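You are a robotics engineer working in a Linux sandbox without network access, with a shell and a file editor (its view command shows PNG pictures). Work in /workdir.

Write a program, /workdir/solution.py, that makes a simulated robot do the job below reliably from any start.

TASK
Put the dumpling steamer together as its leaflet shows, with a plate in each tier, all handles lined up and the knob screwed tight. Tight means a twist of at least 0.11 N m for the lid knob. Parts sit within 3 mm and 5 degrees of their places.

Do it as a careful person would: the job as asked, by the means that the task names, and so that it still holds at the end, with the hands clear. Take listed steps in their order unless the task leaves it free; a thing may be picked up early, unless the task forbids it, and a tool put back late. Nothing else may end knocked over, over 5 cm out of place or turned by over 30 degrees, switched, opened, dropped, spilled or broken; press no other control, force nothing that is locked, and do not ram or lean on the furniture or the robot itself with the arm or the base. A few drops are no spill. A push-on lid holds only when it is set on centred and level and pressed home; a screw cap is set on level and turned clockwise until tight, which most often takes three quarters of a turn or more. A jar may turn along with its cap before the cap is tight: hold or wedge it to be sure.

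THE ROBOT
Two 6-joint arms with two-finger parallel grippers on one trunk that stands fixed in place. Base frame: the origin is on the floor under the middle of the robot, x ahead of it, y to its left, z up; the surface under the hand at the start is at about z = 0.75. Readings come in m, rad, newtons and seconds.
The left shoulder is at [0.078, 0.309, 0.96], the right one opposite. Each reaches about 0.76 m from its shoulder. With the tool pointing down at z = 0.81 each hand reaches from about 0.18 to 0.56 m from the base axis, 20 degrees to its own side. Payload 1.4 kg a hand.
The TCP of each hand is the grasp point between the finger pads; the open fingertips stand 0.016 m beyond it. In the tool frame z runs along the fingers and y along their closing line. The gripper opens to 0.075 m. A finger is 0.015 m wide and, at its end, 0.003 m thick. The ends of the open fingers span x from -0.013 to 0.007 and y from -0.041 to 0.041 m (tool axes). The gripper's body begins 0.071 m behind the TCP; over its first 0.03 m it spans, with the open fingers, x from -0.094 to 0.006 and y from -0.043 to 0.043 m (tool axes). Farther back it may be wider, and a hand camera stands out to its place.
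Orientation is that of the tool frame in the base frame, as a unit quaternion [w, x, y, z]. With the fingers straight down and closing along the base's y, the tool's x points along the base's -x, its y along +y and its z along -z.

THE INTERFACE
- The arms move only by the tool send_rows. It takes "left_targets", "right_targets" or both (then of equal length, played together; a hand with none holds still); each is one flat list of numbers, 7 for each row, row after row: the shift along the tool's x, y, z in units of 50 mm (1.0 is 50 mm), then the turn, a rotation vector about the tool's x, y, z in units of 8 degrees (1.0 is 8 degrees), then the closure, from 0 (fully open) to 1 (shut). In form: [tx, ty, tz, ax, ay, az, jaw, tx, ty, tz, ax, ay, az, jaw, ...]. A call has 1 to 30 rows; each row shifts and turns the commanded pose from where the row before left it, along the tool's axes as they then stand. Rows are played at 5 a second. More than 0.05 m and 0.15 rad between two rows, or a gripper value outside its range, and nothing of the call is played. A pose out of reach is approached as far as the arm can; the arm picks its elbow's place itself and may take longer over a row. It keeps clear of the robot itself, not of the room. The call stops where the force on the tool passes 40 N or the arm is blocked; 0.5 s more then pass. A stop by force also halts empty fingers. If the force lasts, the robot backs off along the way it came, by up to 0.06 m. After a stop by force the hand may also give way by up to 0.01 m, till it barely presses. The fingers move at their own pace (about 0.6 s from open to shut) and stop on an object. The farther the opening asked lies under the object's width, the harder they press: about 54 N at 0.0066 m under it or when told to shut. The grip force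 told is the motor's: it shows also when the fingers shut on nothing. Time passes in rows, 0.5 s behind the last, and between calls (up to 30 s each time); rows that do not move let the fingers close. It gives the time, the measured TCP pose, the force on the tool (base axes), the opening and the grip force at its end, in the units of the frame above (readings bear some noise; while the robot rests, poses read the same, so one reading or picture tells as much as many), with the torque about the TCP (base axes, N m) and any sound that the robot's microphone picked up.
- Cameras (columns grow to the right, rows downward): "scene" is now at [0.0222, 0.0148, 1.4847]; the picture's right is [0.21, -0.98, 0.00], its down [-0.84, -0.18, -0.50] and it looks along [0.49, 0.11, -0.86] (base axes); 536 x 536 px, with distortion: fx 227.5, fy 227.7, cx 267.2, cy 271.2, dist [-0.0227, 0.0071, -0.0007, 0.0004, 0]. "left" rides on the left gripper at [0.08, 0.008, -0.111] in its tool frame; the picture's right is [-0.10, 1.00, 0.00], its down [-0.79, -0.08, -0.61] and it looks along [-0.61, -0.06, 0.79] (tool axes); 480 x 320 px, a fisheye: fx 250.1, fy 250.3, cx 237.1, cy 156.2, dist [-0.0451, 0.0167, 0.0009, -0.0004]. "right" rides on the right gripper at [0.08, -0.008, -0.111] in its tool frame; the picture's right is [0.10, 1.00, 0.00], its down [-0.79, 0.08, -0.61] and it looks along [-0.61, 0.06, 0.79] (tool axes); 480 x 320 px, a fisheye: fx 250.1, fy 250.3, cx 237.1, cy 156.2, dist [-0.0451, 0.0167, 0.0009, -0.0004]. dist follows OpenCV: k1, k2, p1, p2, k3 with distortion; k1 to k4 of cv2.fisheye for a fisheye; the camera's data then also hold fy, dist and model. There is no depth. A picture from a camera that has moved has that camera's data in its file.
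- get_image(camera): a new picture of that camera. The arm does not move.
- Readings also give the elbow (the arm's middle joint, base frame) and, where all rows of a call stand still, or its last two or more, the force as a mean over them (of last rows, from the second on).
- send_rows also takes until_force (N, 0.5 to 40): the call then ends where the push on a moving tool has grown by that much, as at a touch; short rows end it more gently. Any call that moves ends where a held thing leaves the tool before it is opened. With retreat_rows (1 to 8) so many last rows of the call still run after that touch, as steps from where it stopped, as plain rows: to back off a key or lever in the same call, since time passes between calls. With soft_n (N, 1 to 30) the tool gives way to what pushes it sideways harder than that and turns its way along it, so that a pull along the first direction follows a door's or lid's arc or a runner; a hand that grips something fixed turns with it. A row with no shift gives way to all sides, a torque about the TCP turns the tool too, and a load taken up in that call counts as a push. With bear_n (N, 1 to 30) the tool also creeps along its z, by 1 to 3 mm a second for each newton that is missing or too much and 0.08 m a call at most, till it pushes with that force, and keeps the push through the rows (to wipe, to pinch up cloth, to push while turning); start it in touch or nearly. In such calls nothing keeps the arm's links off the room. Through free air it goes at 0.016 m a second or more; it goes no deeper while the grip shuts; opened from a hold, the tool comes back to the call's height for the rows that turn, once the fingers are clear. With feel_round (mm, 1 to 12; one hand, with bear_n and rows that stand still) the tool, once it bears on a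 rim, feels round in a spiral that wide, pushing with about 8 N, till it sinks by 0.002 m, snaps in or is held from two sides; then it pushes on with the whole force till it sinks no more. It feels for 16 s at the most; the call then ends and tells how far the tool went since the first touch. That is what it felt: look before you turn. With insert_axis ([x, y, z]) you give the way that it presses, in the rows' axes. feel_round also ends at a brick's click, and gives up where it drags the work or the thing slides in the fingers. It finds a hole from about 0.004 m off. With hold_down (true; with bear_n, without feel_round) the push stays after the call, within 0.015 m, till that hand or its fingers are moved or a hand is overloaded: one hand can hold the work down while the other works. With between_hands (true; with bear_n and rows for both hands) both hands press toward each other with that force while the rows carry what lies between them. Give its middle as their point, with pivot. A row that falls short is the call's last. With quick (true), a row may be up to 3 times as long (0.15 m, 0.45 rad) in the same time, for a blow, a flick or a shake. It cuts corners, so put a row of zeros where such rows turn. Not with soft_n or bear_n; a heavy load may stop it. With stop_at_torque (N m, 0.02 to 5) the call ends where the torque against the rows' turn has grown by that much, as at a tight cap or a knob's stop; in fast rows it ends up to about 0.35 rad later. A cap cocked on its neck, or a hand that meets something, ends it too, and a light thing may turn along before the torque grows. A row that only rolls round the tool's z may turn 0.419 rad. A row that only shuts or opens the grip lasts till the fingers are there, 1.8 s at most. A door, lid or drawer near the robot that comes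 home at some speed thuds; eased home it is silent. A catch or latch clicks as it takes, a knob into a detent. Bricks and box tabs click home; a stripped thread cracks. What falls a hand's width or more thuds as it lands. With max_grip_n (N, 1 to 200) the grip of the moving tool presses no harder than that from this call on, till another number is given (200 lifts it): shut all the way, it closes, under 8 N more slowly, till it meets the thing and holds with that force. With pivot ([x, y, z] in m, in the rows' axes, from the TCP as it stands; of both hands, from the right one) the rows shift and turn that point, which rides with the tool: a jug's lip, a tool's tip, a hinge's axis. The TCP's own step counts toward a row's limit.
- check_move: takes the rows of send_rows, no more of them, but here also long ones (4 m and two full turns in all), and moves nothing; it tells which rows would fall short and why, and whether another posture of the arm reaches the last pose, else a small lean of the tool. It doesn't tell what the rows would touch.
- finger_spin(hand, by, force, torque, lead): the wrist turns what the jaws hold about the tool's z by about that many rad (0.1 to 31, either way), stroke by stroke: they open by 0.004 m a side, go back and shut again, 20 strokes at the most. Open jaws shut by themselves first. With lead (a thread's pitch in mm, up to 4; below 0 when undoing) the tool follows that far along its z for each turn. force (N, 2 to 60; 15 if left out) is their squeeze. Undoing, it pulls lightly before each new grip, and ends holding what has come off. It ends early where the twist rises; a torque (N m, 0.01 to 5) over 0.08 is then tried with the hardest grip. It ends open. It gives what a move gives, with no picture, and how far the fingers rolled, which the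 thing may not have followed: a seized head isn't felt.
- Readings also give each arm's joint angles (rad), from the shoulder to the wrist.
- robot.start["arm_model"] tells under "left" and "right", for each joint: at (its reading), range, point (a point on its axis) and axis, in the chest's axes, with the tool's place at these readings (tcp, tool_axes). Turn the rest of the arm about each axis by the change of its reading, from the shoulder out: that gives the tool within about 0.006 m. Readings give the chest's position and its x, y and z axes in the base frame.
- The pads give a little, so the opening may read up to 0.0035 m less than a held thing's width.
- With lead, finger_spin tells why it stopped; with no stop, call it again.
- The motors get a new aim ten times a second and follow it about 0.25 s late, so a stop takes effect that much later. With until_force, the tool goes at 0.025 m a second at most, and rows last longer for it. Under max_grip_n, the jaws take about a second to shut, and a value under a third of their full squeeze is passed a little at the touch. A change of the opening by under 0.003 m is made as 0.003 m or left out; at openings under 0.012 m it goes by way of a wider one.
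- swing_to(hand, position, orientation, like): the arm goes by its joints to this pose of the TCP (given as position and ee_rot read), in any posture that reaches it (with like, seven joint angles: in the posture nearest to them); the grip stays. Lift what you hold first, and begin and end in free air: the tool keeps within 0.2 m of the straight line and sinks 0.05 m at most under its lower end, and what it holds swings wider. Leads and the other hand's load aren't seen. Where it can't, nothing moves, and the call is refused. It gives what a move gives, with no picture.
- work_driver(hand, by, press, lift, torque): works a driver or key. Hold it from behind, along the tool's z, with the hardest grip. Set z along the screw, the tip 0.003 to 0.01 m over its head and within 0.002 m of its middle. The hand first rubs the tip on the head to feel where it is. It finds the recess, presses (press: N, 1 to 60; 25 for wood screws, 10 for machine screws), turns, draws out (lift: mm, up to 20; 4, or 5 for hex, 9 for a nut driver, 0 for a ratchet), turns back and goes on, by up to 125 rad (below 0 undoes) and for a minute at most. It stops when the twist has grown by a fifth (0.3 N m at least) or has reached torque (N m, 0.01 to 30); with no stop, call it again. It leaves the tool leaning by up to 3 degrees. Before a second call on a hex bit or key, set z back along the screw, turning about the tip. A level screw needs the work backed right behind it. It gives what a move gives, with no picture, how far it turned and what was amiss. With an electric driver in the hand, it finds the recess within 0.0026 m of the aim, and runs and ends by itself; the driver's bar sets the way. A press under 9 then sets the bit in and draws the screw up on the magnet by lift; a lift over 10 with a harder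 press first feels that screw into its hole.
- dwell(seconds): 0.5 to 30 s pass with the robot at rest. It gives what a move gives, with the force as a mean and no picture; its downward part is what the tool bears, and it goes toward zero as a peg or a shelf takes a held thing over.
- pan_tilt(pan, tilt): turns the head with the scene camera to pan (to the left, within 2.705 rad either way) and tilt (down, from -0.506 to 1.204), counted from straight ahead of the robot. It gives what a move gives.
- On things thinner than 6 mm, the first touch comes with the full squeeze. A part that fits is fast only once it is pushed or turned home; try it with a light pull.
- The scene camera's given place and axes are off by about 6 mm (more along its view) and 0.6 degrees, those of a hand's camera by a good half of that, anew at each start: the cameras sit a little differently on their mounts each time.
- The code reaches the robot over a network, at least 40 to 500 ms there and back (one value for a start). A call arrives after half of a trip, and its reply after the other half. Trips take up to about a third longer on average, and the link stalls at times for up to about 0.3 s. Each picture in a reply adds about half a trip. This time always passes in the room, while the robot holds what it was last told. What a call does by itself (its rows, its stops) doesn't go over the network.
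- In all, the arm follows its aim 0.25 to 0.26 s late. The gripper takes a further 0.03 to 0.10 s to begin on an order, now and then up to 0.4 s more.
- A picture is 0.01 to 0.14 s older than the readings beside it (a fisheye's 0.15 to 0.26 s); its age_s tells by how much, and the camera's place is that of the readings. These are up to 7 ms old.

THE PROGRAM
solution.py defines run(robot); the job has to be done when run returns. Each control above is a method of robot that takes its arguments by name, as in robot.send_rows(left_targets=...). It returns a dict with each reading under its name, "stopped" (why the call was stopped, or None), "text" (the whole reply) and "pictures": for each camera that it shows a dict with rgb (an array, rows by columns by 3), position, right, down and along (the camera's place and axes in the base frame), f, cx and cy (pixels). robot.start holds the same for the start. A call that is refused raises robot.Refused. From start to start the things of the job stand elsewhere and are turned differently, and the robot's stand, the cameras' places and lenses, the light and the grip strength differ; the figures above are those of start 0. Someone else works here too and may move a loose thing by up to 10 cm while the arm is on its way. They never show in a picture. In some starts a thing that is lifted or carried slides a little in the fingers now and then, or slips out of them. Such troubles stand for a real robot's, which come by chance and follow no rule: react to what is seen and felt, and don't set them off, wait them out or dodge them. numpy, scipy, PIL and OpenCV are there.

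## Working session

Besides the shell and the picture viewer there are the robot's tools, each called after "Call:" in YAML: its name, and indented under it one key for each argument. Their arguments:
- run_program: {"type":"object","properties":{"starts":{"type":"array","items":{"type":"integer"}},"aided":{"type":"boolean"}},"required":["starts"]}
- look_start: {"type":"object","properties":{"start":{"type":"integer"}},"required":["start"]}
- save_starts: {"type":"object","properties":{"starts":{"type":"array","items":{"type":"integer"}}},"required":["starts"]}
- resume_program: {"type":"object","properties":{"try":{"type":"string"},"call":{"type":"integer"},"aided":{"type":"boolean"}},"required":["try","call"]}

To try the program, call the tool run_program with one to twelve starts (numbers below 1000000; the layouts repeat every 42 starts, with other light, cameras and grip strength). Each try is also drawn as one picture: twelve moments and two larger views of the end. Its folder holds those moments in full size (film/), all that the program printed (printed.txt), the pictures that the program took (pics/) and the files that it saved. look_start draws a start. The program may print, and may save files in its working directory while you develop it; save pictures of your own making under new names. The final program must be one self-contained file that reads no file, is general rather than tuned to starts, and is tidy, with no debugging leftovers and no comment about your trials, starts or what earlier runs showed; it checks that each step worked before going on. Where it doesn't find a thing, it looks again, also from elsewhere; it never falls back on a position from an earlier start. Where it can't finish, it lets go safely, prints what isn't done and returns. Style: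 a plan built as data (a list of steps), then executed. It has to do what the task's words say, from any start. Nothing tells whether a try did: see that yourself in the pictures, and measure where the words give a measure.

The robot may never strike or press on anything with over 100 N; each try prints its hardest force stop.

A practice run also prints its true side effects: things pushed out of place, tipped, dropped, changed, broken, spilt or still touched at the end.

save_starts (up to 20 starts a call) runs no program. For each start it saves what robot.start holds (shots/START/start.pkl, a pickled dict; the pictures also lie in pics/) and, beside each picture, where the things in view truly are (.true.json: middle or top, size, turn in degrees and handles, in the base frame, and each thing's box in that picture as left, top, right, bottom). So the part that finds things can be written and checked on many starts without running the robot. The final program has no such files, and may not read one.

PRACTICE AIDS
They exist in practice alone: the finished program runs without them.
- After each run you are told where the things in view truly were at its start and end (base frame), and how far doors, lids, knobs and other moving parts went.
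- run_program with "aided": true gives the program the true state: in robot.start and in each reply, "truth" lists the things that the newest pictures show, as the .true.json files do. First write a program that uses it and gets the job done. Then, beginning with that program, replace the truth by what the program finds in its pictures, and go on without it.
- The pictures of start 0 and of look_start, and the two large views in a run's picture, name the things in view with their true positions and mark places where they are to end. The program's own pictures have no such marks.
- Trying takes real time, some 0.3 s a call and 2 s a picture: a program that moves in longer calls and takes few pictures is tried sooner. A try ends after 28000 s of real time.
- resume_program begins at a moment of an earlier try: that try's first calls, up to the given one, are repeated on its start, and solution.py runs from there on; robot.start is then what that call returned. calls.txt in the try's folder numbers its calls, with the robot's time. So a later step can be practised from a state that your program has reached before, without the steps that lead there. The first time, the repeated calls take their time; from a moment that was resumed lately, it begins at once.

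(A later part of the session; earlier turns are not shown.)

View /workdir/runs/019_start0/film.png

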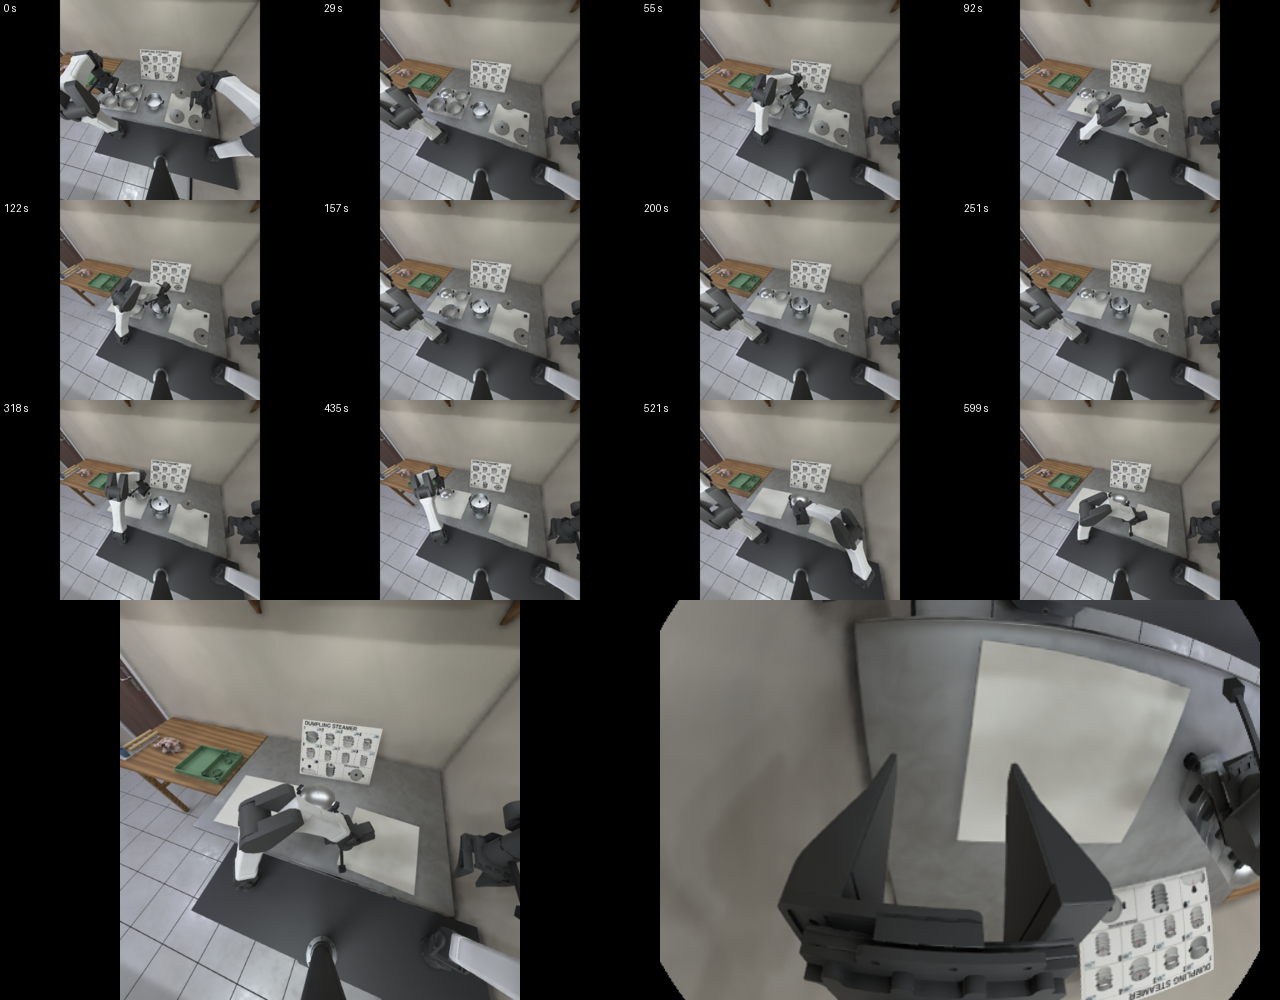

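```bash
cd /workdir && ls && wc -l src/*.py && cat build.sh && cat src/a_geo.py src/b_shapes.py
```

```text
build.sh
dev
pics
runs
shots
solution.py
src
start0
  114 src/a_geo.py
  100 src/b_shapes.py
  321 src/c_vision.py
  124 src/d_scene.py
  145 src/e_arm.py
  156 src/f_hand.py
  117 src/g_plan.py
  143 src/h_job.py
   96 src/i_carry.py
   57 src/j_stack.py
   66 src/k_handles.py
   47 src/l_knob.py
   97 src/m_run.py
 1583 total
#!/bin/bash
# usage: build.sh [dev [extra files]]
cd /workdir; cat src/[a-z]_*.py > solution.py
if [ "$1" = dev ]; then shift; cat dev/z_debug.py "$@" >> solution.py; fi
python -c "import ast;ast.parse(open('/workdir/solution.py').read())" && python -m pyflakes solution.py 2>/dev/null | head; wc -l solution.py
import itertools
from collections import Counter
from dataclasses import dataclass, field
from functools import cached_property, lru_cache
from itertools import islice

import cv2
import numpy as np
from scipy.spatial.transform import Rotation

MM = 1e-3
DEG = np.pi / 180
UP = np.array([0., 0., 1.])


# ---------------------------------------------------------------- geometry

def rot(vector):
    return Rotation.from_rotvec(vector).as_matrix()


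def rotvec(R):
    return Rotation.from_matrix(R).as_rotvec()


def frame(p=(0, 0, 0), R=np.eye(3)):
    T = np.eye(4)
    T[:3, :3], T[:3, 3] = R, p
    return T


def level(p, yaw=0.):
    return frame(p, rot(UP * yaw))


def inverse(T):
    return frame(-T[:3, :3].T @ T[:3, 3], T[:3, :3].T)


def apply(T, points):
    """Points carried by a frame, or by each of several frames."""
    return np.asarray(points) @ np.swapaxes(T[..., :3, :3], -1, -2) + (T[:3, 3] if T.ndim == 2 else T[..., None, :3, 3])


def shifted(T, step):
    T = T.copy()
    T[..., :3, 3] += step
    return T


def turned(T, vector, centre):
    R = rot(vector)
    return frame(centre + R @ (T[:3, 3] - centre), R @ T[:3, :3])


def between(A, B, shares):
    """Frames on the straight way from A to B."""
    shares = np.asarray(shares, float)[:, None]
    T = np.tile(A, (len(shares), 1, 1))
    T[:, :3, :3] = rot(shares * rotvec(B[:3, :3] @ A[:3, :3].T)) @ A[:3, :3]
    return shifted(T, shares * (B - A)[:3, 3])


def gap(A, B):
    """The distance and the angle between two frames."""
    return np.linalg.norm((B - A)[:3, 3]), np.arccos(np.clip(((A[:3, :3] * B[:3, :3]).sum() - 1) / 2, -1, 1))


def span(A, B):
    """One measure of how far two frames lie apart."""
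    return np.dot(gap(A, B), (1, .1))


def unit(v):
    return v / (np.linalg.norm(v, axis=-1, keepdims=True) + 1e-12)


def heading(angle):
    return np.array([np.cos(angle), np.sin(angle), 0.])


def yaw_of(T):
    return np.arctan2(T[1, 0] - T[0, 1], T[0, 0] + T[1, 1])


def tilt_of(T):
    return np.arccos(np.clip(T[2, 2], -1, 1))


def wrap(angle, period=2 * np.pi):
    return (angle + period / 2) % period - period / 2


def apart(A, B):
    """Level distance between two frames."""
    return np.linalg.norm(A[:2, 3] - B[:2, 3])


def ring(r, z, n=72):
    a = np.arange(n) * 2 * np.pi / n
    return np.stack([r * np.cos(a), r * np.sin(a), np.full(n, z)], -1)


def lathe(profile, n=32):
    """Points of a turned body; the profile is (radius, height) in mm."""
    return np.vstack([ring(r, z, n) for r, z in profile]) * MM


def rounded_box(centre, half, radius):
    """Points of a box with rounded edges, given in mm."""
    corners = np.array(list(itertools.product((-1, 1), repeat=3)))
    bulge = unit(np.array(list(itertools.product((0, .5, 1), repeat=3)))[1:])
    points = corners[:, None] * (np.array(half) - radius + radius * bulge)
    return (points.reshape(-1, 3) + centre) * MM


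# ---------------------------------------------------------------- the parts

@dataclass
class Shape:
    """A part about the middle of its underside: z is its axis, x runs through its handles."""
    radius: float
    height: float
    solid: list                                  # rings that it fills: inner and outer radius, from, to
    rings: list = field(default_factory=list)    # visible circles: radius, height, half thickness, weight
    walls: list = field(default_factory=list)    # tubes: radius, from, to
    discs: list = field(default_factory=list)    # flat rings: inner radius, outer radius, height
    blacks: list = field(default_factory=list)   # convex black bodies, as points
    steels: list = field(default_factory=list)   # convex bright bodies that only hide others
    lines: list = field(default_factory=list)    # borders of black faces, as chains of points
    handle_z: float = 0.

    @cached_property
    def surface(self):
        points = [lathe([(outer, low), (outer, high)], 24 if outer > 20 else 8) for _, outer, low, high in self.solid]
        if self.handle_z:
            points += [rounded_box((side * 86, 0, self.handle_z / MM), (8, 18, 5), 0)[::26] for side in (1, -1)]
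        return np.vstack(points)

    @cached_property
    def pieces(self):
        """Convex bodies that together cover the part."""
        bodies = self.blacks + self.steels
        for inner, outer, low, high in self.solid:
            corners = lathe(itertools.product((inner, outer), (low, high)), 24).reshape(4, 24, 3)
            bodies += [corners[:, [k - 1, k]].reshape(-1, 3) for k in range(24)] if inner else [corners[2:].reshape(-1, 3)]
        return bodies

    def distance(self, points):
        """How far points in the part's frame lie outside it; below zero they lie within."""
        x, y, z = np.moveaxis(points / MM, -1, 0)
        r = np.hypot(x, y)
        boxes = [(np.maximum(inner - r, r - outer) if inner else r - outer, np.maximum(low - z, z - high))
                 for inner, outer, low, high in self.solid]
        if self.handle_z:
            boxes.append((np.abs(np.abs(x) - 83) - 11, np.abs(y) - 18, np.abs(z - self.handle_z / MM) - 5))
        return np.min([np.linalg.norm(np.maximum(box, 0), axis=0) + np.minimum(np.max(box, 0), 0) for box in boxes], 0) * MM


def handles(z):
    return dict(handle_z=z * MM,
                blacks=[rounded_box((side * 85.9, 0, z), (8.1, 17.7, 5), 3.4) for side in (1, -1)],
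                steels=[rounded_box((side * 75.5, 0, z), (4.5, 12, 2.5), .3) for side in (1, -1)])


SHAPES = {
    'pot': Shape(72 * MM, 70 * MM, [(69, 72, 0, 70), (0, 72, 0, 3)],
                 rings=[(71, 69.6, .85, 1), (72, 1.8, 0, .4)],
                 walls=[(71, 0, 67)], discs=[(0, 70, 2)], **handles(55.1)),
    'tier': Shape(72 * MM, 52 * MM, [(69, 72, 10, 52), (61, 68, 0, 13)],
                  rings=[(71, 51.7, .85, 1), (61.8, 12.9, 0, .6), (69.2, 13.8, 0, .4), (71.8, 9.4, 0, .4), (61.8, 0, 0, .5)],
                  walls=[(71, 11, 49), (65, 1, 11)], discs=[(63, 71, 12)], **handles(39.4)),
    'lid': Shape(72 * MM, 44 * MM, [(0, 72, 10, 17), (0, 68, 0, 10), (0, 62, 0, 23), (0, 48, 0, 28), (0, 30, 0, 32), (0, 3, 0, 44)],
                 rings=[(72, 11.9, 0, 1)],
                 walls=[(66.5, 1, 10)], discs=[(0, 71, 11), (0, 60, 18), (0, 45, 24), (0, 25, 29)], **handles(15.1)),
    'plate': Shape(67 * MM, 25 * MM, [(0, 67, 0, 3), (0, 8, 0, 25)],
                   rings=[(67, 2.6, 0, 1), (62.2, 2, 0, .5)], discs=[(0, 66, 1)],
                   blacks=[lathe([(8.1, 20.6), (8.1, 25.1)]), lathe([(6.8, 4), (6.8, 20.6)])]),
    'knob': Shape(16 * MM, 24 * MM, [(0, 16, 15, 24), (0, 11, 0, 15)],
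                  blacks=[lathe([(15.7, 15.6), (15.7, 22.4), (8, 24)]), lathe([(10.9, 0), (10.9, 15.6)])]),
}

# The border of an open finger as its hand's camera sees it, in the tool's frame.
FINGER_BORDER = np.array([(-41, 38.2, -31), (-29.8, 38.3, -13.3), (-15.6, 37.3, 1.9), (-3.6, 37.4, 15.6),
                          (4.9, 37.9, 16.7), (6, 40.2, 16.9), (5.9, 45.2, -9.8), (6.2, 50, -22.8), (5.6, 60.9, -47)]) * MM
SHAPES['fingers'] = Shape(0, 0, [], lines=[FINGER_BORDER, FINGER_BORDER[::-1] * [1, -1, 1]])

# Sections of a finger from its tip back: z, x from, x to, thickness (mm).
FINGER = [(16.5, -4, 6, 3), (2, -16, 6, 5.5), (-10, -27, 6, 8), (-23, -36, 6, 12.5), (-47, -52, 6, 24), (-71, -62, 6, 26)]
BODY = rounded_box((-44, 0, -86), (50, 45, 15), 0)
RACK = rounded_box((0, 0, -70), (6, 45, 10), 0)
WRIST = np.array([-44, 0, -166]) * MM
OPEN = 75 * MM


def finger_pieces(opening):
    for side in (1, -1):
        for piece in (FINGER[:3], FINGER[2:5], FINGER[4:]):
            yield np.array([(x, side * (opening / 2 / MM + y), z)
                            for z, x0, x1, thick in piece for x in (x0, x1) for y in (0, thick)]) * MM


@dataclass(eq=False)
class Part:
    kind: str
    T: np.ndarray

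    @property
    def shape(self):
        return SHAPES[self.kind]

    @property
    def p(self):
        return self.T[:3, 3]
```

```bash
cd /workdir && cat src/e_arm.py src/f_hand.py
```

```text
# ---------------------------------------------------------------- reach and room of an arm

SIGN = {'left': 1, 'right': -1}
JOINT_LOW = np.array([-2.58, -1.535, .035, -1.535, .035, -2.059])
JOINT_HIGH = np.array([3.02, 2.059, 3.054, 1.535, 3.106, 2.059])
SHOULDER = np.array([.06, .3, .96])
UPPER_ARM, FOREARM, CRANK = .264, np.hypot(.245, .06), np.arctan2(.06, .245)
DOWN = np.diag([-1., 1., -1.])
WALL_Y = -.48
TRUNK = np.array([.165, .44, .865])    # the arms keep out of what lies behind, within and below this corner


def tool(p, yaw, tilt):
    """A tool frame whose fingers point down, leaning by `tilt` toward the heading `yaw`, and close level."""
    return frame(p, rot(UP * yaw) @ rot([0, -tilt, 0]) @ DOWN)


def joints(side, T):
    """The six joint angles for tool frames; out of reach, the elbow's angle falls below its range."""
    sign, R = SIGN[side], T[..., :3, :3]
    wrist = T[..., :3, 3] + R @ WRIST - SHOULDER * [1, sign, 1]
    swing = np.arctan2(wrist[..., 1], wrist[..., 0])
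    out = np.stack([np.cos(swing), np.sin(swing), 0 * swing], -1)
    axes = np.stack([out, np.cross(UP, out), 0 * out + UP], -2) @ R @ DOWN
    pitch = np.arctan2(axes[..., 0, 2], axes[..., 2, 2])
    ahead = np.hypot(wrist[..., 0], wrist[..., 1]) - .02 + .074 * np.sin(pitch)
    above = wrist[..., 2] + .074 * np.cos(pitch)
    stretch = (ahead ** 2 + above ** 2 - UPPER_ARM ** 2 - FOREARM ** 2) / (2 * UPPER_ARM * FOREARM)
    bend = np.arccos(np.clip(stretch, -1, 1))
    shoulder = np.arctan2(ahead, above) - np.arctan2(FOREARM * np.sin(bend), UPPER_ARM + FOREARM * np.cos(bend))
    elbow = bend + CRANK + 2 * np.minimum(1 - stretch, 0)
    return np.stack([-sign * swing, shoulder, elbow, pitch - shoulder - elbow + np.pi,
                     np.pi / 2 - sign * np.arcsin(np.clip(axes[..., 1, 2], -1, 1)),
                     sign * np.arctan2(axes[..., 1, 0], axes[..., 1, 1])], -1)


def tool_at(side, q):
    """The tool frame for six joint angles."""
    sign = SIGN[side]
    T = level(SHOULDER * [1, sign, 1], -sign * q[0])
    for offset, turn in (((.02, 0, 0), (0, q[1], 0)), (UP * UPPER_ARM, (0, q[2] - CRANK, 0)),
                         (UP * FOREARM, (0, q[3] + CRANK - np.pi, 0)), (UP * -.074, (sign * (q[4] - np.pi / 2), 0, 0))):
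        T = T @ frame(offset, rot(turn))
    return T @ frame(R=rot(UP * sign * q[5]) @ DOWN) @ frame(-WRIST)


def joint_room(side, T):
    """For tool frames: the least room (rad) that any joint has left; a nearly straight elbow counts double."""
    q = joints(side, T)
    return np.minimum(np.minimum(q - JOINT_LOW, JOINT_HIGH - q).min(-1), (q[..., 2] - CRANK - .3) / 2)


def along_arm(side, T, upper, fore):
    """For tool frames: the points that lie these shares along the upper arm and along the forearm."""
    swing, shoulder, elbow = np.moveaxis(joints(side, T)[..., None, :3], -1, 0)
    ahead = .02 + upper * UPPER_ARM * np.sin(shoulder) + fore * FOREARM * np.sin(shoulder + elbow - CRANK)
    above = upper * UPPER_ARM * np.cos(shoulder) + fore * FOREARM * np.cos(shoulder + elbow - CRANK)
    return (np.stack([ahead * np.cos(swing), -ahead * np.sin(swing), above], -1) + SHOULDER) * [1, SIGN[side], 1]


def forearm(side, T):
    return along_arm(side, T, 1, np.linspace(0, 1, 5))


def from_body(side, frames, points):
    """How far points, a set for each tool frame, stay from the robot's trunk, column, shoulder and upper arm."""
    box = np.moveaxis(points * [1, SIGN[side], 1] - TRUNK, -1, 0)
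    shoulder, elbow = np.split(along_arm(side, frames, np.array([0, 1]), 0), 2, 1)
    share = np.clip(((points - shoulder) * (elbow - shoulder)).sum(-1, keepdims=True) / UPPER_ARM ** 2, 0, 1)
    return np.min([np.linalg.norm(np.maximum(box, 0), axis=0) + np.minimum(box.max(0), 0),
                   np.linalg.norm(points[..., :2], axis=-1) - .02,
                   np.linalg.norm(points - SHOULDER * [1, SIGN[side], 1] + UP * .02, axis=-1) - .07,
                   np.linalg.norm(points - shoulder - share * (elbow - shoulder), axis=-1) - .045], 0)


@lru_cache
def hand_balls(opening_mm):
    """The hand as balls in the tool's frame: x, y, z, radius."""
    sections = np.array(FINGER)[::-1]
    balls = [(x, 0 + y, -86, 20) for x in (-78, -44, -10) for y in (-28, 28)]
    balls += [(-44, 0, -125, 38), (-44, 0, -166, 42), (80, 0, -111, 24), (92, 0, -127, 20), (40, 0, -115, 14)]
    for z in (16.5, 12, 7, 2, -4, -10, -17, -24, -35, -47, -59, -71):
        x0, x1, thick = (np.interp(z, sections[:, 0], sections[:, i]) for i in (1, 2, 3))
        balls += [(x, side * (opening_mm / 2 + y), z, 0)
                  for side in (1, -1) for x in np.linspace(x0, x1, 3) for y in (0, thick)]
    return np.array(balls) * MM


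def clearance(side, frames, opening, parts, load=None, floor=TABLE + BOARD, balls=None):
    """For each tool frame: how far hand, forearm and load stay from the parts, the room, the robot and given balls."""
    own = hand_balls(round(opening / MM))
    if load is not None:
        own = np.vstack([own, np.c_[load, np.zeros(len(load))]])
    points = np.concatenate([apply(frames, own[:, :3]), forearm(side, frames)], 1)
    radii = np.r_[own[:, 3], [.045] * 5]
    room = np.minimum(points[..., 2] - floor, points[..., 1] - WALL_Y) - radii
    room[:, :-5] = np.minimum(room[:, :-5], from_body(side, frames, points[:, :-5]) - radii[:-5])
    for part in parts:
        near = np.linalg.norm(points - part.p - UP * .03, axis=-1) - radii < .14
        if near.any():
            distance = part.shape.distance(apply(inverse(part.T), points[near])) - np.broadcast_to(radii, near.shape)[near]
            room[near] = np.minimum(room[near], distance)
    if balls is not None:
        room = np.minimum(room, (np.linalg.norm(points[:, :, None] - balls[:, :3], axis=-1) - balls[:, 3]).min(-1) - radii)
    return room.min(1)


def sweep(way, step=.012, turn=5 * DEG):
    """Frames close together along a way of frames."""
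    out = [way[0][None]]
    for A, B in zip(way, way[1:]):
        n = int(np.max(np.divide(gap(A, B), (step, turn)))) + 1
        out.append(between(A, B, np.arange(1, n + 1) / n))
    return np.concatenate(out)


def route(side, start, goal, room_at, wanted=.02):
    """The shortest of many tried ways from start to goal that is in reach and keeps clear, or None."""
    ends = np.array([start, goal])
    reach, (room_start, room_goal) = min(.04, joint_room(side, ends).min() - .02), room_at(ends)
    random = np.random.default_rng(0)
    tries = [(np.array([0, 0, up]), np.array([0, 0, up + rise]), 0, 1)
             for rise in [(start - goal)[2, 3]] for up in max(0, -rise) + np.arange(0, .16, .02)]
    for size in np.linspace(.02, .2, 250):
        a, b = random.normal(0, size / 2, (2, 3)) + UP * size / 2
        tries.append((a, b, *np.sort(random.choice([0, 0, .3, .7, 1, 1], 2))))
    ways = []
    for a, b, *shares in tries:
        vias = between(start, goal, shares)
        vias[:, :3, 3] = start[:3, 3] + a, goal[:3, 3] + b
        way = np.array([start, *vias, goal])
        ways.append((np.linalg.norm(np.diff(way[:, :3, 3], axis=0), axis=1).sum() + vias[:, 2, 3].max(), way))
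    for way in [ends] + [way for _, way in sorted(ways, key=lambda way: way[0])]:
        if joint_room(side, way).min() < reach:
            continue
        frames = sweep(way)
        if joint_room(side, frames).min() < reach:
            continue
        from_start, from_goal = (np.linalg.norm(frames[:, :3, 3] - T[:3, 3], axis=1) for T in ends)
        least = np.minimum(wanted, np.minimum(room_start + from_start / 4, room_goal + from_goal / 4) - 2 * MM)
        if all((room_at(frames[k::4]) >= least[k::4]).all() for k in range(min(4, len(frames)))):
            return list(way[1:])
    return None


# ---------------------------------------------------------------- a hand and its camera

MOUNT = {'right': frame([.0804, -.0079, -.1106], rot([-.53357, -.48381, 1.41545]))}
MOUNT['left'] = np.diag([1., -1, 1, 1]) @ MOUNT['right'] @ np.diag([-1., 1, 1, 1])
FOUND = {'pot': .25, 'tier': .25, 'plate': .25, 'lid': .25, 'knob': .25}
SURE = {'pot': .4, 'tier': .45, 'plate': .45, 'lid': .45, 'knob': .45}
FRICTION = np.array([2.5, 6, 4.5, 4, 3.5, 3]) * 1e-3    # how far each joint stays behind its order (rad)
SLOW = dict(step=4 * MM, turn=1.5 * DEG)


class Trouble(Exception):
    """Something did not work out; the step may be tried again."""


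class Hand:
    """An arm with its gripper and camera. Its true tool frame T is the reading, corrected by the nearest looks."""

    def __init__(self, robot, side, readings):
        self.robot, self.side, self.readings = robot, side, readings
        self.mount, self.errors = MOUNT[side], []
        self.aim, self.lag, self.opening = self.read, np.zeros(6), OPEN
        self.load = self.grip = None

    def reading(self, name):
        return self.readings[f'{self.side}_{name}']

    @property
    def read(self):
        return frame(self.reading('position'), Rotation.from_quat(np.roll(self.reading('ee_rot'), -1)).as_matrix())

    @property
    def T(self):
        return self.true(self.read)

    @property
    def width(self):
        return self.reading('gripper_width')

    @property
    def balls(self):
        own = hand_balls(round(self.width / MM))
        return np.vstack([np.c_[apply(self.T, own[:, :3]), own[:, 3]], np.c_[forearm(self.side, self.T), [.045] * 5]])

    def swing(self, read):
        return rot(UP * -SIGN[self.side] * joints(self.side, read)[0])

    def error_at(self, read):
        """The shift and the turn from a reading to the true tool frame."""
        if not self.errors:
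            return np.zeros((2, 3))
        weights = [(span(read, T) + 1e-4) ** -4 for T, _ in self.errors]
        return np.average([error for _, error in self.errors], 0, weights) @ self.swing(read).T

    def true(self, read):
        shift, turn = self.error_at(read)
        return frame(read[:3, 3] + shift, rot(turn) @ read[:3, :3])

    def as_read(self, T):
        read = T
        for _ in range(3):
            shift, turn = self.error_at(read)
            read = frame(T[:3, 3] - shift, rot(-turn) @ T[:3, :3])
        return read

    def carry_load(self):
        if self.load:
            self.load.T = self.T @ inverse(self.grip)

    def play(self, steps, **options):
        """Sends steps (frames, each relative to the one before) as rows."""
        rows = [[*D[:3, 3] / .05, *rotvec(D[:3, :3]) / (8 * DEG), 1 - self.opening / OPEN] for D in steps]
        for k in range(0, len(rows), 30):
            self.readings.update(self.robot.send_rows(**{self.side + '_targets': np.ravel(rows[k:k + 30]).tolist()}, **options))
            if self.load and self.width < WIDTH[self.load.kind] / 3:
                self.load = None
            self.carry_load()
            if self.readings['stopped']:
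                self.aim, self.lag = self.read, np.zeros(6)
                raise Trouble(f'the {self.side} hand {self.readings["stopped"]}')

    def move(self, way, step=.035, turn=6 * DEG, onward=False, **options):
        """Takes the tool through these frames. With `onward` it goes on from its last aim, as it must when in touch."""
        frames = sweep([self.aim if onward else self.read, *map(self.as_read, way)], step, turn)
        angles, orders = joints(self.side, frames), []
        for T, q, change in zip(frames, angles, np.diff(angles, axis=0, prepend=angles[:1])):
            self.lag = np.clip(self.lag + 4 * change, -FRICTION, FRICTION)
            orders.append(T @ inverse(tool_at(self.side, q)) @ tool_at(self.side, q + self.lag))
        self.aim = frames[-1]
        self.play([inverse(A) @ B for A, B in zip(orders, orders[1:])] + [np.eye(4)], **options)

    def reach(self, goal, within, tries=4):
        """Brings the tool to a frame nearby, in free air, making up for what the soft joints leave out."""
        for _ in range(tries):
            distance, angle = gap(self.T, goal)
            if distance < within and angle < 1.5 * DEG:
                break
            self.move([goal], step=.012, turn=4 * DEG)

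    def set_jaws(self, opening, force=200):
        self.opening = opening
        self.play([np.eye(4)], max_grip_n=force)

    def take(self, part, force):
        self.set_jaws(0, force)
        if self.width < WIDTH[part.kind] / 3:
            raise Trouble(f'the {self.side} hand has missed the {part.kind}')
        self.load, self.grip = part, inverse(part.T) @ self.T

    def let_go(self, opening):
        self.load = self.grip = None
        self.set_jaws(opening)

    def picture(self):
        return View(self.robot.get_image(camera=self.side)['pictures'][self.side])

    def calibrate(self):
        """Finds how the camera sits on the hand, from the open fingers in its picture."""
        view, fingers = self.picture(), [Part('fingers', np.eye(4))]
        view.T, view.sigma = self.mount, spread_of(4, 4, .4, .4)
        refine([view], [(fingers, FIXED)], (10, 8, 6, 4, 3, 2, 1.5, 1, 1))
        self.mount = view.T
        return quality(support(view, fingers)[0]) > .3

    def view(self):
        """A new picture with the hand and its load left out. It also finds how the load now sits in the fingers."""
        view = self.picture()
        view.T = self.T @ self.mount
        view.blank_all(self.T, (*finger_pieces(self.width), BODY, RACK), 2)
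        if self.load:
            self.find_load(view)
            view.blank_all(self.load.T, self.load.shape.pieces, 2)
        view.pivot, view.sigma = inverse(self.mount)[:3, 3], spread_of(7, 5, 2, 2)
        return view

    def find_load(self, view):
        camera = view.T
        view.sigma = spread_of(.1, .1, 1, 1)
        for reach, leans in ((0, ()), (7 * DEG, ring(10 * DEG, 0, 6))):
            self.carry_load()
            score = locate(view, [self.load], spread_of(2, 2, 3, 3), (), reach, leans)
            grip, view.T = inverse(self.load.T) @ view.T @ inverse(self.mount), camera
            if score > SURE[self.load.kind]:
                break
        if score < FOUND[self.load.kind]:
            raise Trouble(f'the {self.load.kind} is not in the {self.side} hand')
        self.grip = grip
        self.carry_load()

    def trust(self, view):
        """Takes a fitted view's camera as the truth about where the hand is."""
        read, true = self.read, view.T @ inverse(self.mount)
        error = np.array([(true - read)[:3, 3], rotvec(true[:3, :3] @ read[:3, :3].T)]) @ self.swing(read)
        self.errors = [known for known in self.errors if span(known[0], read) > .08] + [(read, error)]
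        self.carry_load()
```

```bash
cd /workdir && cat src/g_plan.py src/h_job.py src/i_carry.py
```

```text
# ---------------------------------------------------------------- choosing grips

SEAT = {'tier': 10 * MM, 'lid': 10 * MM, 'plate': 39 * MM, 'knob': 8 * MM}    # how deep each part sinks into its place
LEAN = {'tier': 6 * DEG, 'lid': 6 * DEG, 'plate': 9 * DEG, 'knob': 0}         # how it leans while it is brought in
DIP = {'tier': 5 * MM, 'lid': 5 * MM, 'plate': 8 * MM}                        # how deep its low edge goes in first
WIDTH = {'tier': 3 * MM, 'lid': 5 * MM, 'plate': 14.5 * MM, 'knob': 31 * MM}  # between the fingers
OPENING = {'tier': 22 * MM, 'lid': 26 * MM, 'plate': 40 * MM, 'knob': 54 * MM}
SQUEEZE = {'tier': 200, 'lid': 200, 'plate': 200, 'knob': 25}
TIP_HEIGHT = {'tier': 31 * MM, 'lid': 34 * MM, 'plate': 8 * MM, 'knob': 11.5 * MM}
FINGERTIPS = np.array([(-4, 0, 16.5), (6, 0, 16.5)]) * MM


def middle_grip(kind, yaw, tilt):
    """A tool frame in the part's frame, with the pads at its axis."""
    T = tool((0, 0, 0), yaw, tilt)
    pad = apply(T, np.array([-1.5, 0, 9]) * MM)
    return frame((-pad[0], -pad[1], TIP_HEIGHT[kind] - apply(T, FINGERTIPS)[:, 2].min()), T[:3, :3])


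@lru_cache
def grips(kind):
    """Tool frames in the part's frame, and a cost for each. A tier is held by its wall, the others by their middle."""
    frames, costs = [], []
    for yaw, tilt in itertools.product(np.arange(0, 360, 10) * DEG, np.arange(0, 46, 5) * DEG):
        for side in (1, -1) if kind == 'tier' else (0,):
            frames.append(shifted(middle_grip(kind, yaw, tilt), side * 70.5 * MM * heading(yaw + np.pi / 2)))
            costs.append(((tilt - 15 * DEG) / (25 * DEG)) ** 2)
    return np.array(frames), np.array(costs)


def right_side(part):
    """The heading from a part's axis to the handle that lies on the robot's right."""
    return wrap(yaw_of(part.T) + np.pi / 2, np.pi) - np.pi / 2


def handle_grip(part, back=0.):
    """The tool frame that takes a part's right handle by its ends, or that lies `back` behind that."""
    out = right_side(part)
    T = tool((0, 0, 0), out + np.pi, 70 * DEG)
    tips = part.p + heading(out) * 80 * MM + UP * (part.shape.handle_z - 7 * MM)
    return shifted(T, tips - apply(T, FINGERTIPS[1] + UP * back))


def back_off(T, height):
    """A tool frame raised by `height`, and drawn back half as far as its fingers lean."""
    return shifted(T, height * (UP - .5 * T[..., :3, 2] * [1, 1, 0]))


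def strain(side, frames):
    """A cost for tool frames that grows toward the end of the arm's reach."""
    room = joint_room(side, frames)
    return np.where(room < .07, np.inf, (np.maximum(.35 - room, 0) / .18) ** 2)


def low_side(kind, grip):
    """The level direction, in the part's frame, of the edge that enters first: at the fingers or toward the wrist."""
    return unit((grip[..., :3, 3] if kind == 'tier' else grip[..., :3, 0] - grip[..., :3, 2]) * [1, 1, 0])


def leaning(kind, grip, share=1.):
    """The part's frame, tipped about its entering edge, in its level frame."""
    low = low_side(kind, grip)
    R = rot(np.cross(UP, low) * LEAN[kind] * share)
    T = np.tile(np.eye(4), R.shape[:-2] + (1, 1))
    T[..., :3, :3], T[..., :3, 3] = R, .068 * (low - (R @ low[..., None])[..., 0])
    return T


@dataclass
class Transfer:
    side: str
    part: Part
    grip: np.ndarray
    goal: np.ndarray
    final: bool
    cost: float


def pick_frames(T, grip):
    at = T @ grip
    return np.stack([at, back_off(at, .012), back_off(at, .025), back_off(at, .055), shifted(at, UP * .03)], -3)


def place_frames(kind, T, grip, final):
    at = T @ grip
    entry = shifted(T @ leaning(kind, grip) @ grip, UP * (SEAT[kind] + .015)) if final else shifted(at, UP * .03)
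    return np.stack([at, back_off(at, .012), back_off(at, .025), back_off(at, .05), entry], -3)


def has_room(side, kind, T, frames, others, margin):
    """Whether the open hand fits at these frames, beside the part at T and the others."""
    return (clearance(side, frames, OPENING[kind], others, floor=min(TABLE + BOARD, T[2, 3])).min() > margin
            and clearance(side, frames, OPENING[kind], [Part(kind, T)], floor=0).min() > (5 * MM if kind == 'tier' else 0))


def transfers(part, goals, final, others, sides=tuple(SIGN), failed=(), margin=5 * MM):
    """Ways to carry a part to one of these frames with one grip, the easiest first; grips like the failed ones cost more."""
    frames, costs = grips(part.kind)
    goals, found = np.array(goals), []
    for side in sides:
        cost = costs + strain(side, pick_frames(part.T, frames)).max(-1)
        for T in failed:
            cost = cost + [1.5 * (span(T, part.T @ grip) < .05) for grip in frames]
        index = np.flatnonzero(np.isfinite(cost))
        if len(index):
            at_goal = place_frames(part.kind, goals[:, None], frames[index], final)
            total = cost[index] + strain(side, at_goal).max(-1)
            total += .1 * np.linalg.norm(at_goal[..., 0, :3, 1] - (part.T @ frames[index])[:, :3, 1], axis=-1)
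            found += [(total[g, i], side, index[i], g) for g, i in np.argwhere(np.isfinite(total))]
    fits = {}
    for cost, side, i, g in sorted(found)[:1500]:
        if (side, i) not in fits:
            fits[side, i] = has_room(side, part.kind, part.T, pick_frames(part.T, frames[i]), others, margin)
        if fits[side, i] and has_room(side, part.kind, goals[g], place_frames(part.kind, goals[g], frames[i], final)[:4], others, margin):
            yield Transfer(side, part, frames[i], goals[g], final, cost)


# ---------------------------------------------------------------- the job

KIT = ['pot'] + ['tier', 'plate'] * 3 + ['lid', 'knob']
RISE = {('pot', 'tier'): 60 * MM, ('tier', 'tier'): 42 * MM, ('tier', 'plate'): 13 * MM,
        ('tier', 'lid'): 42 * MM, ('lid', 'knob'): 36 * MM}
PARK = {'left': tool((.17, .55, 1.02), 60 * DEG, 10 * DEG), 'right': tool((.24, -.33, 1.), 0, 0)}
HEAD = dict(pan=.33, tilt=.95)
LEANS = ring(6 * DEG, 0, 6)


def all_round(T, count):
    return [T @ level((0, 0, 0), k * 2 * np.pi / count) for k in range(count)]


def turns_of(kind, T):
    """The frames that are as good as T for this kind of part."""
    return all_round(T, 2 if SHAPES[kind].handle_z else 24)


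class Job:
    def __init__(self, robot):
        self.robot, readings = robot, dict(robot.start)
        self.hands = {side: Hand(robot, side, readings) for side in SIGN}
        self.loose, self.stack = [], []
        self.head_bias = np.eye(4)
        self.scene = None
        self.on_table = []
        self.no_knob = []
        self.failed = []
        self.failures = 0

    def others(self, *parts):
        return [part for part in self.stack + self.loose if part not in parts]

    def other_hand(self, hand):
        return self.hands['left' if hand.side == 'right' else 'right']

    @property
    def handled(self):
        """The parts of the stack that have handles, from the pot up."""
        return [part for part in self.stack if part.shape.handle_z]

    def place_for(self, kind, stack=None):
        """The frame that the next part takes on the stack."""
        below = [part for part in stack or self.stack if part.kind != 'plate'][-1]
        return level(below.p + UP * RISE[below.kind, kind], yaw_of(self.stack[0].T))

    # ------------------------------------------------------------ moving and looking

    def travel(self, hand, goal):
        load = apply(inverse(hand.grip), hand.load.shape.surface) if hand.load else None
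        other = self.other_hand(hand)
        balls = other.balls if span(other.T, PARK[other.side]) > .08 else None

        def room_at(frames):
            return clearance(hand.side, frames, hand.width, self.others(hand.load), load, balls=balls)

        for _ in range(3):
            way = route(hand.side, hand.T, goal, room_at, .03) or route(hand.side, hand.T, goal, room_at, .015)
            if not way:
                raise Trouble(f'the {hand.side} hand has no free way')
            hand.move(way, step=.025 if hand.load else .035)
            distance, angle = gap(hand.T, goal)
            if distance < .02 and angle < 8 * DEG:
                return
        raise Trouble(f'the {hand.side} hand does not get there')

    def park(self, hand):
        if gap(hand.T, PARK[hand.side])[0] > .03:
            self.travel(hand, PARK[hand.side])

    def look(self, hand, parts, sigma=FIXED, reach=5 * DEG, leans=()):
        """Finds parts with a hand's camera and corrects what is believed of them and of the hand."""
        view, before, other = hand.view(), [part.T for part in parts], self.other_hand(hand)
        if apart(other.T, parts[0].T) < .12:
            view.blank_all(other.T, (*finger_pieces(other.width), BODY), 4)
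        around = [part for part in self.others(hand.load, *parts) if apart(part.T, view.T) < .35]
        if locate(view, parts, sigma, around, reach, leans) < FOUND[parts[-1].kind]:
            for part, T in zip(parts, before):
                part.T = T
            raise Trouble(f'the {hand.side} camera does not find the {parts[-1].kind}')
        hand.trust(view)
        return view

    def is_hidden(self, parts):
        """Whether other parts hide most of these from the head."""
        due, in_all = (support(self.scene, parts, around)[..., 1].sum() for around in (self.others(*parts), ()))
        return due < .5 * in_all

    def still_there(self, parts, sigma):
        """Whether the head sees these parts about where they are believed; it follows them if they have shifted."""
        seen = [Part(part.kind, part.T) for part in parts]
        if self.is_hidden(parts):
            return True
        if settle(self.scene, seen, sigma, self.others(*parts)) < .33:
            return False
        distance, angle = gap(seen[0].T, parts[0].T)
        if distance > 6 * MM or angle > 6 * DEG:
            for part, found in zip(parts, seen):
                part.T = found.T
        return True

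    def find_stack(self):
        """Looks for the whole stack anew, by its top."""
        top = self.handled[-1]
        fits = []
        for T in proposals(self.scene, top.kind, top.p[2], 9):
            T = min(turns_of(top.kind, T), key=lambda T: gap(T, top.T)[1])
            parts = [Part(part.kind, T @ inverse(top.T) @ part.T) for part in self.stack]
            if apart(T, top.T) < .16:
                fits.append((settle(self.scene, parts, spread_of(8, 0, 0, 8)), parts))
        score, parts = max(fits, key=lambda fit: fit[0], default=(0, []))
        if score > .33:
            self.stack = parts

    def survey(self):
        """With the arms out of the way, finds from the head all parts that are not yet on the stack."""
        for hand in self.hands.values():
            self.park(hand)
        self.scene = View(self.robot.get_image(camera='scene')['pictures']['scene'])
        self.scene.T = self.scene.T @ self.head_bias
        if self.stack and not self.still_there(self.stack, spread_of(5, 0, 0, 4)):
            self.find_stack()
        kept = [part for part in self.loose if part.kind != 'knob' and self.still_there([part], spread_of(5, 2, 2, 5))]
        known = self.stack + kept
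        missing = list((Counter(KIT[:-1]) - Counter(part.kind for part in known)).elements())
        options = {kind: [fit for fit in candidates(self.scene, kind, known) if all(apart(fit[1].T, part.T) > .11 for part in known)]
                   for kind in set(missing)}
        found = kept + best_set(options, missing)
        self.on_table += [apply(part.T, ring(.06, 0, 8))[:, :2] for part in found if part not in kept]
        knobs = [part for part in self.loose if part.kind == 'knob']
        self.loose = found + self.find_knob(self.stack + found, knobs)

    def find_knob(self, around, known):
        if len(self.stack) == len(KIT):
            return []
        places = [knob for knob in knob_places(self.scene, around) if all(apart(knob.T, T) > .02 for T in self.no_knob)]
        if known and (self.is_hidden(known) or any(apart(knob.T, known[0].T) < .02 for knob in places)):
            return known
        return places[:1]

    # ------------------------------------------------------------ picking up and setting down

    def pick(self, transfer):
        hand, part, grip = self.hands[transfer.side], transfer.part, transfer.grip
        kind = part.kind
        sigma = spread_of(3, 3, 1 if kind == 'knob' else 3, 5)
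        hand.set_jaws(OPENING[kind])
        self.travel(hand, back_off(part.T @ grip, .055))
        expected = inverse(hand.T) @ part.T
        try:
            self.look(hand, [part], sigma, 10 * DEG, () if kind == 'knob' else LEANS)
        except Trouble:
            self.loose.remove(part)
            self.no_knob += [part.T] * (kind == 'knob')
            raise
        if (gap(expected, inverse(hand.T) @ part.T)[0] > .025 * (1 + self.failures)
                or not has_room(hand.side, kind, part.T, pick_frames(part.T, grip), self.others(part), 2 * MM)):
            raise Trouble(f'the {kind} does not lie as expected')
        hand.reach(back_off(part.T @ grip, .025), 3 * MM)
        self.look(hand, [part], sigma)
        hand.reach(back_off(part.T @ grip, .025), 2 * MM)
        hand.move([back_off(part.T @ grip, .012), part.T @ grip], **SLOW, until_force=20)
        for _ in range(3):
            self.look(hand, [part], sigma)
            if gap(hand.T, part.T @ grip)[0] < 2 * MM:
                break
            hand.reach(part.T @ grip, 1.2 * MM)
        hand.take(part, SQUEEZE[kind])
        hand.move([shifted(hand.T, UP * .035)], step=.01)
        hand.view()
        return hand

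    def release(self, hand):
        hand.let_go(OPENING[hand.load.kind])
        hand.move([back_off(hand.T, .012), back_off(hand.T, .04)], step=.008)

    def set_down(self, hand, goal):
        """Sets the load on the table or on a board; which of them it is shows at the touch."""
        part = hand.load
        self.travel(hand, shifted(goal @ hand.grip, UP * .03))
        hand.view()
        hand.reach(shifted(goal @ hand.grip, UP * .016), 2 * MM)
        hand.move([shifted(goal @ hand.grip, UP * -.012)], step=2.5 * MM, until_force=20)
        hand.move([shifted(hand.true(hand.aim), (hand.read - hand.aim)[2, 3] * .7 * UP)], **SLOW, onward=True)
        part.T = shifted(goal, (part.p - goal[:3, 3]) * [1, 1, 0])
        self.release(hand)

    def free_places(self, part):
        """(cost, frame) for spots on the table where a part has room; edges under it and a long way to the stack cost."""
        others, radius = self.others(part), part.shape.radius
        shade = cv2.GaussianBlur(np.log(from_above(self.scene, self.scene.grey, TABLE) + 20), (0, 0), 1.5)
        size = 2 * int((radius + .008 + .02 * (part.kind == 'knob')) / CELL) + 1
        rough = cv2.dilate(np.hypot(*np.gradient(shade)), cv2.getStructuringElement(cv2.MORPH_ELLIPSE, (size, size)))
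        border = cv2.convexHull(np.float32(np.vstack(self.on_table)))
        spots = np.dstack([GRID, np.full(rough.shape, TABLE + BOARD / 2)])[::4, ::4].reshape(-1, 3)
        cost = (np.clip(rough[::4, ::4].ravel() / .02 - 1, 0, 1.5) * (4 if part.kind == 'knob' else 1)
                + 2 * np.linalg.norm(spots - self.stack[0].p, axis=1))
        cost[[cv2.pointPolygonTest(border, tuple(p[:2]), True) < min(.03, radius) for p in spots]] = np.inf
        for other in others:
            footprint = apply(inverse(other.T), spots) * [1, 1, 0] + UP * (other.shape.handle_z or 1 * MM)
            cost[other.shape.distance(footprint) < radius + .02 + .02 * bool(part.shape.handle_z)] = np.inf
        places = []
        while np.isfinite(cost.min()):
            best = cost.argmin()
            places.append((cost[best], level(spots[best])))
            cost[np.linalg.norm(spots - spots[best], axis=1) < .05] = np.inf
        return places

    def plan_transfer(self, kind, sides=tuple(SIGN)):
        """The easiest way to bring a part of this kind to the stack, or else to where another grip can take it on."""
        goals = turns_of(kind, self.place_for(kind))
        parts = [part for part in self.loose if part.kind == kind]
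        ways = [(way.cost, way) for part in parts for way in islice(transfers(part, goals, True, self.others(part), sides, self.failed), 1)]
        if not ways or min(cost for cost, _ in ways) > 3.5:
            for part in parts:
                for cost, spot in self.free_places(part)[:20]:
                    for way in islice(transfers(part, all_round(spot, 12), False, self.others(part), failed=self.failed), 1):
                        for then in islice(transfers(Part(kind, way.goal), goals, True, self.others(part), sides), 1):
                            ways.append((way.cost + then.cost + cost + 1.5, way))
        if not ways:
            raise Trouble(f'no {kind} is found within reach')
        return min(ways, key=lambda way: way[0])[1]

    def fetch(self, kind, sides=tuple(SIGN)):
        """Picks up a part with a grip that suits its place. Returns the hand and that place."""
        for _ in range(4):
            self.survey()
            transfer = self.plan_transfer(kind, sides)
            self.failed.append(transfer.part.T @ transfer.grip)
            hand = self.pick(transfer)
            self.failed.pop()
            if transfer.final:
                return hand, transfer.goal
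            self.set_down(hand, transfer.goal)
        raise Trouble(f'the {kind} cannot be brought to the stack')
```

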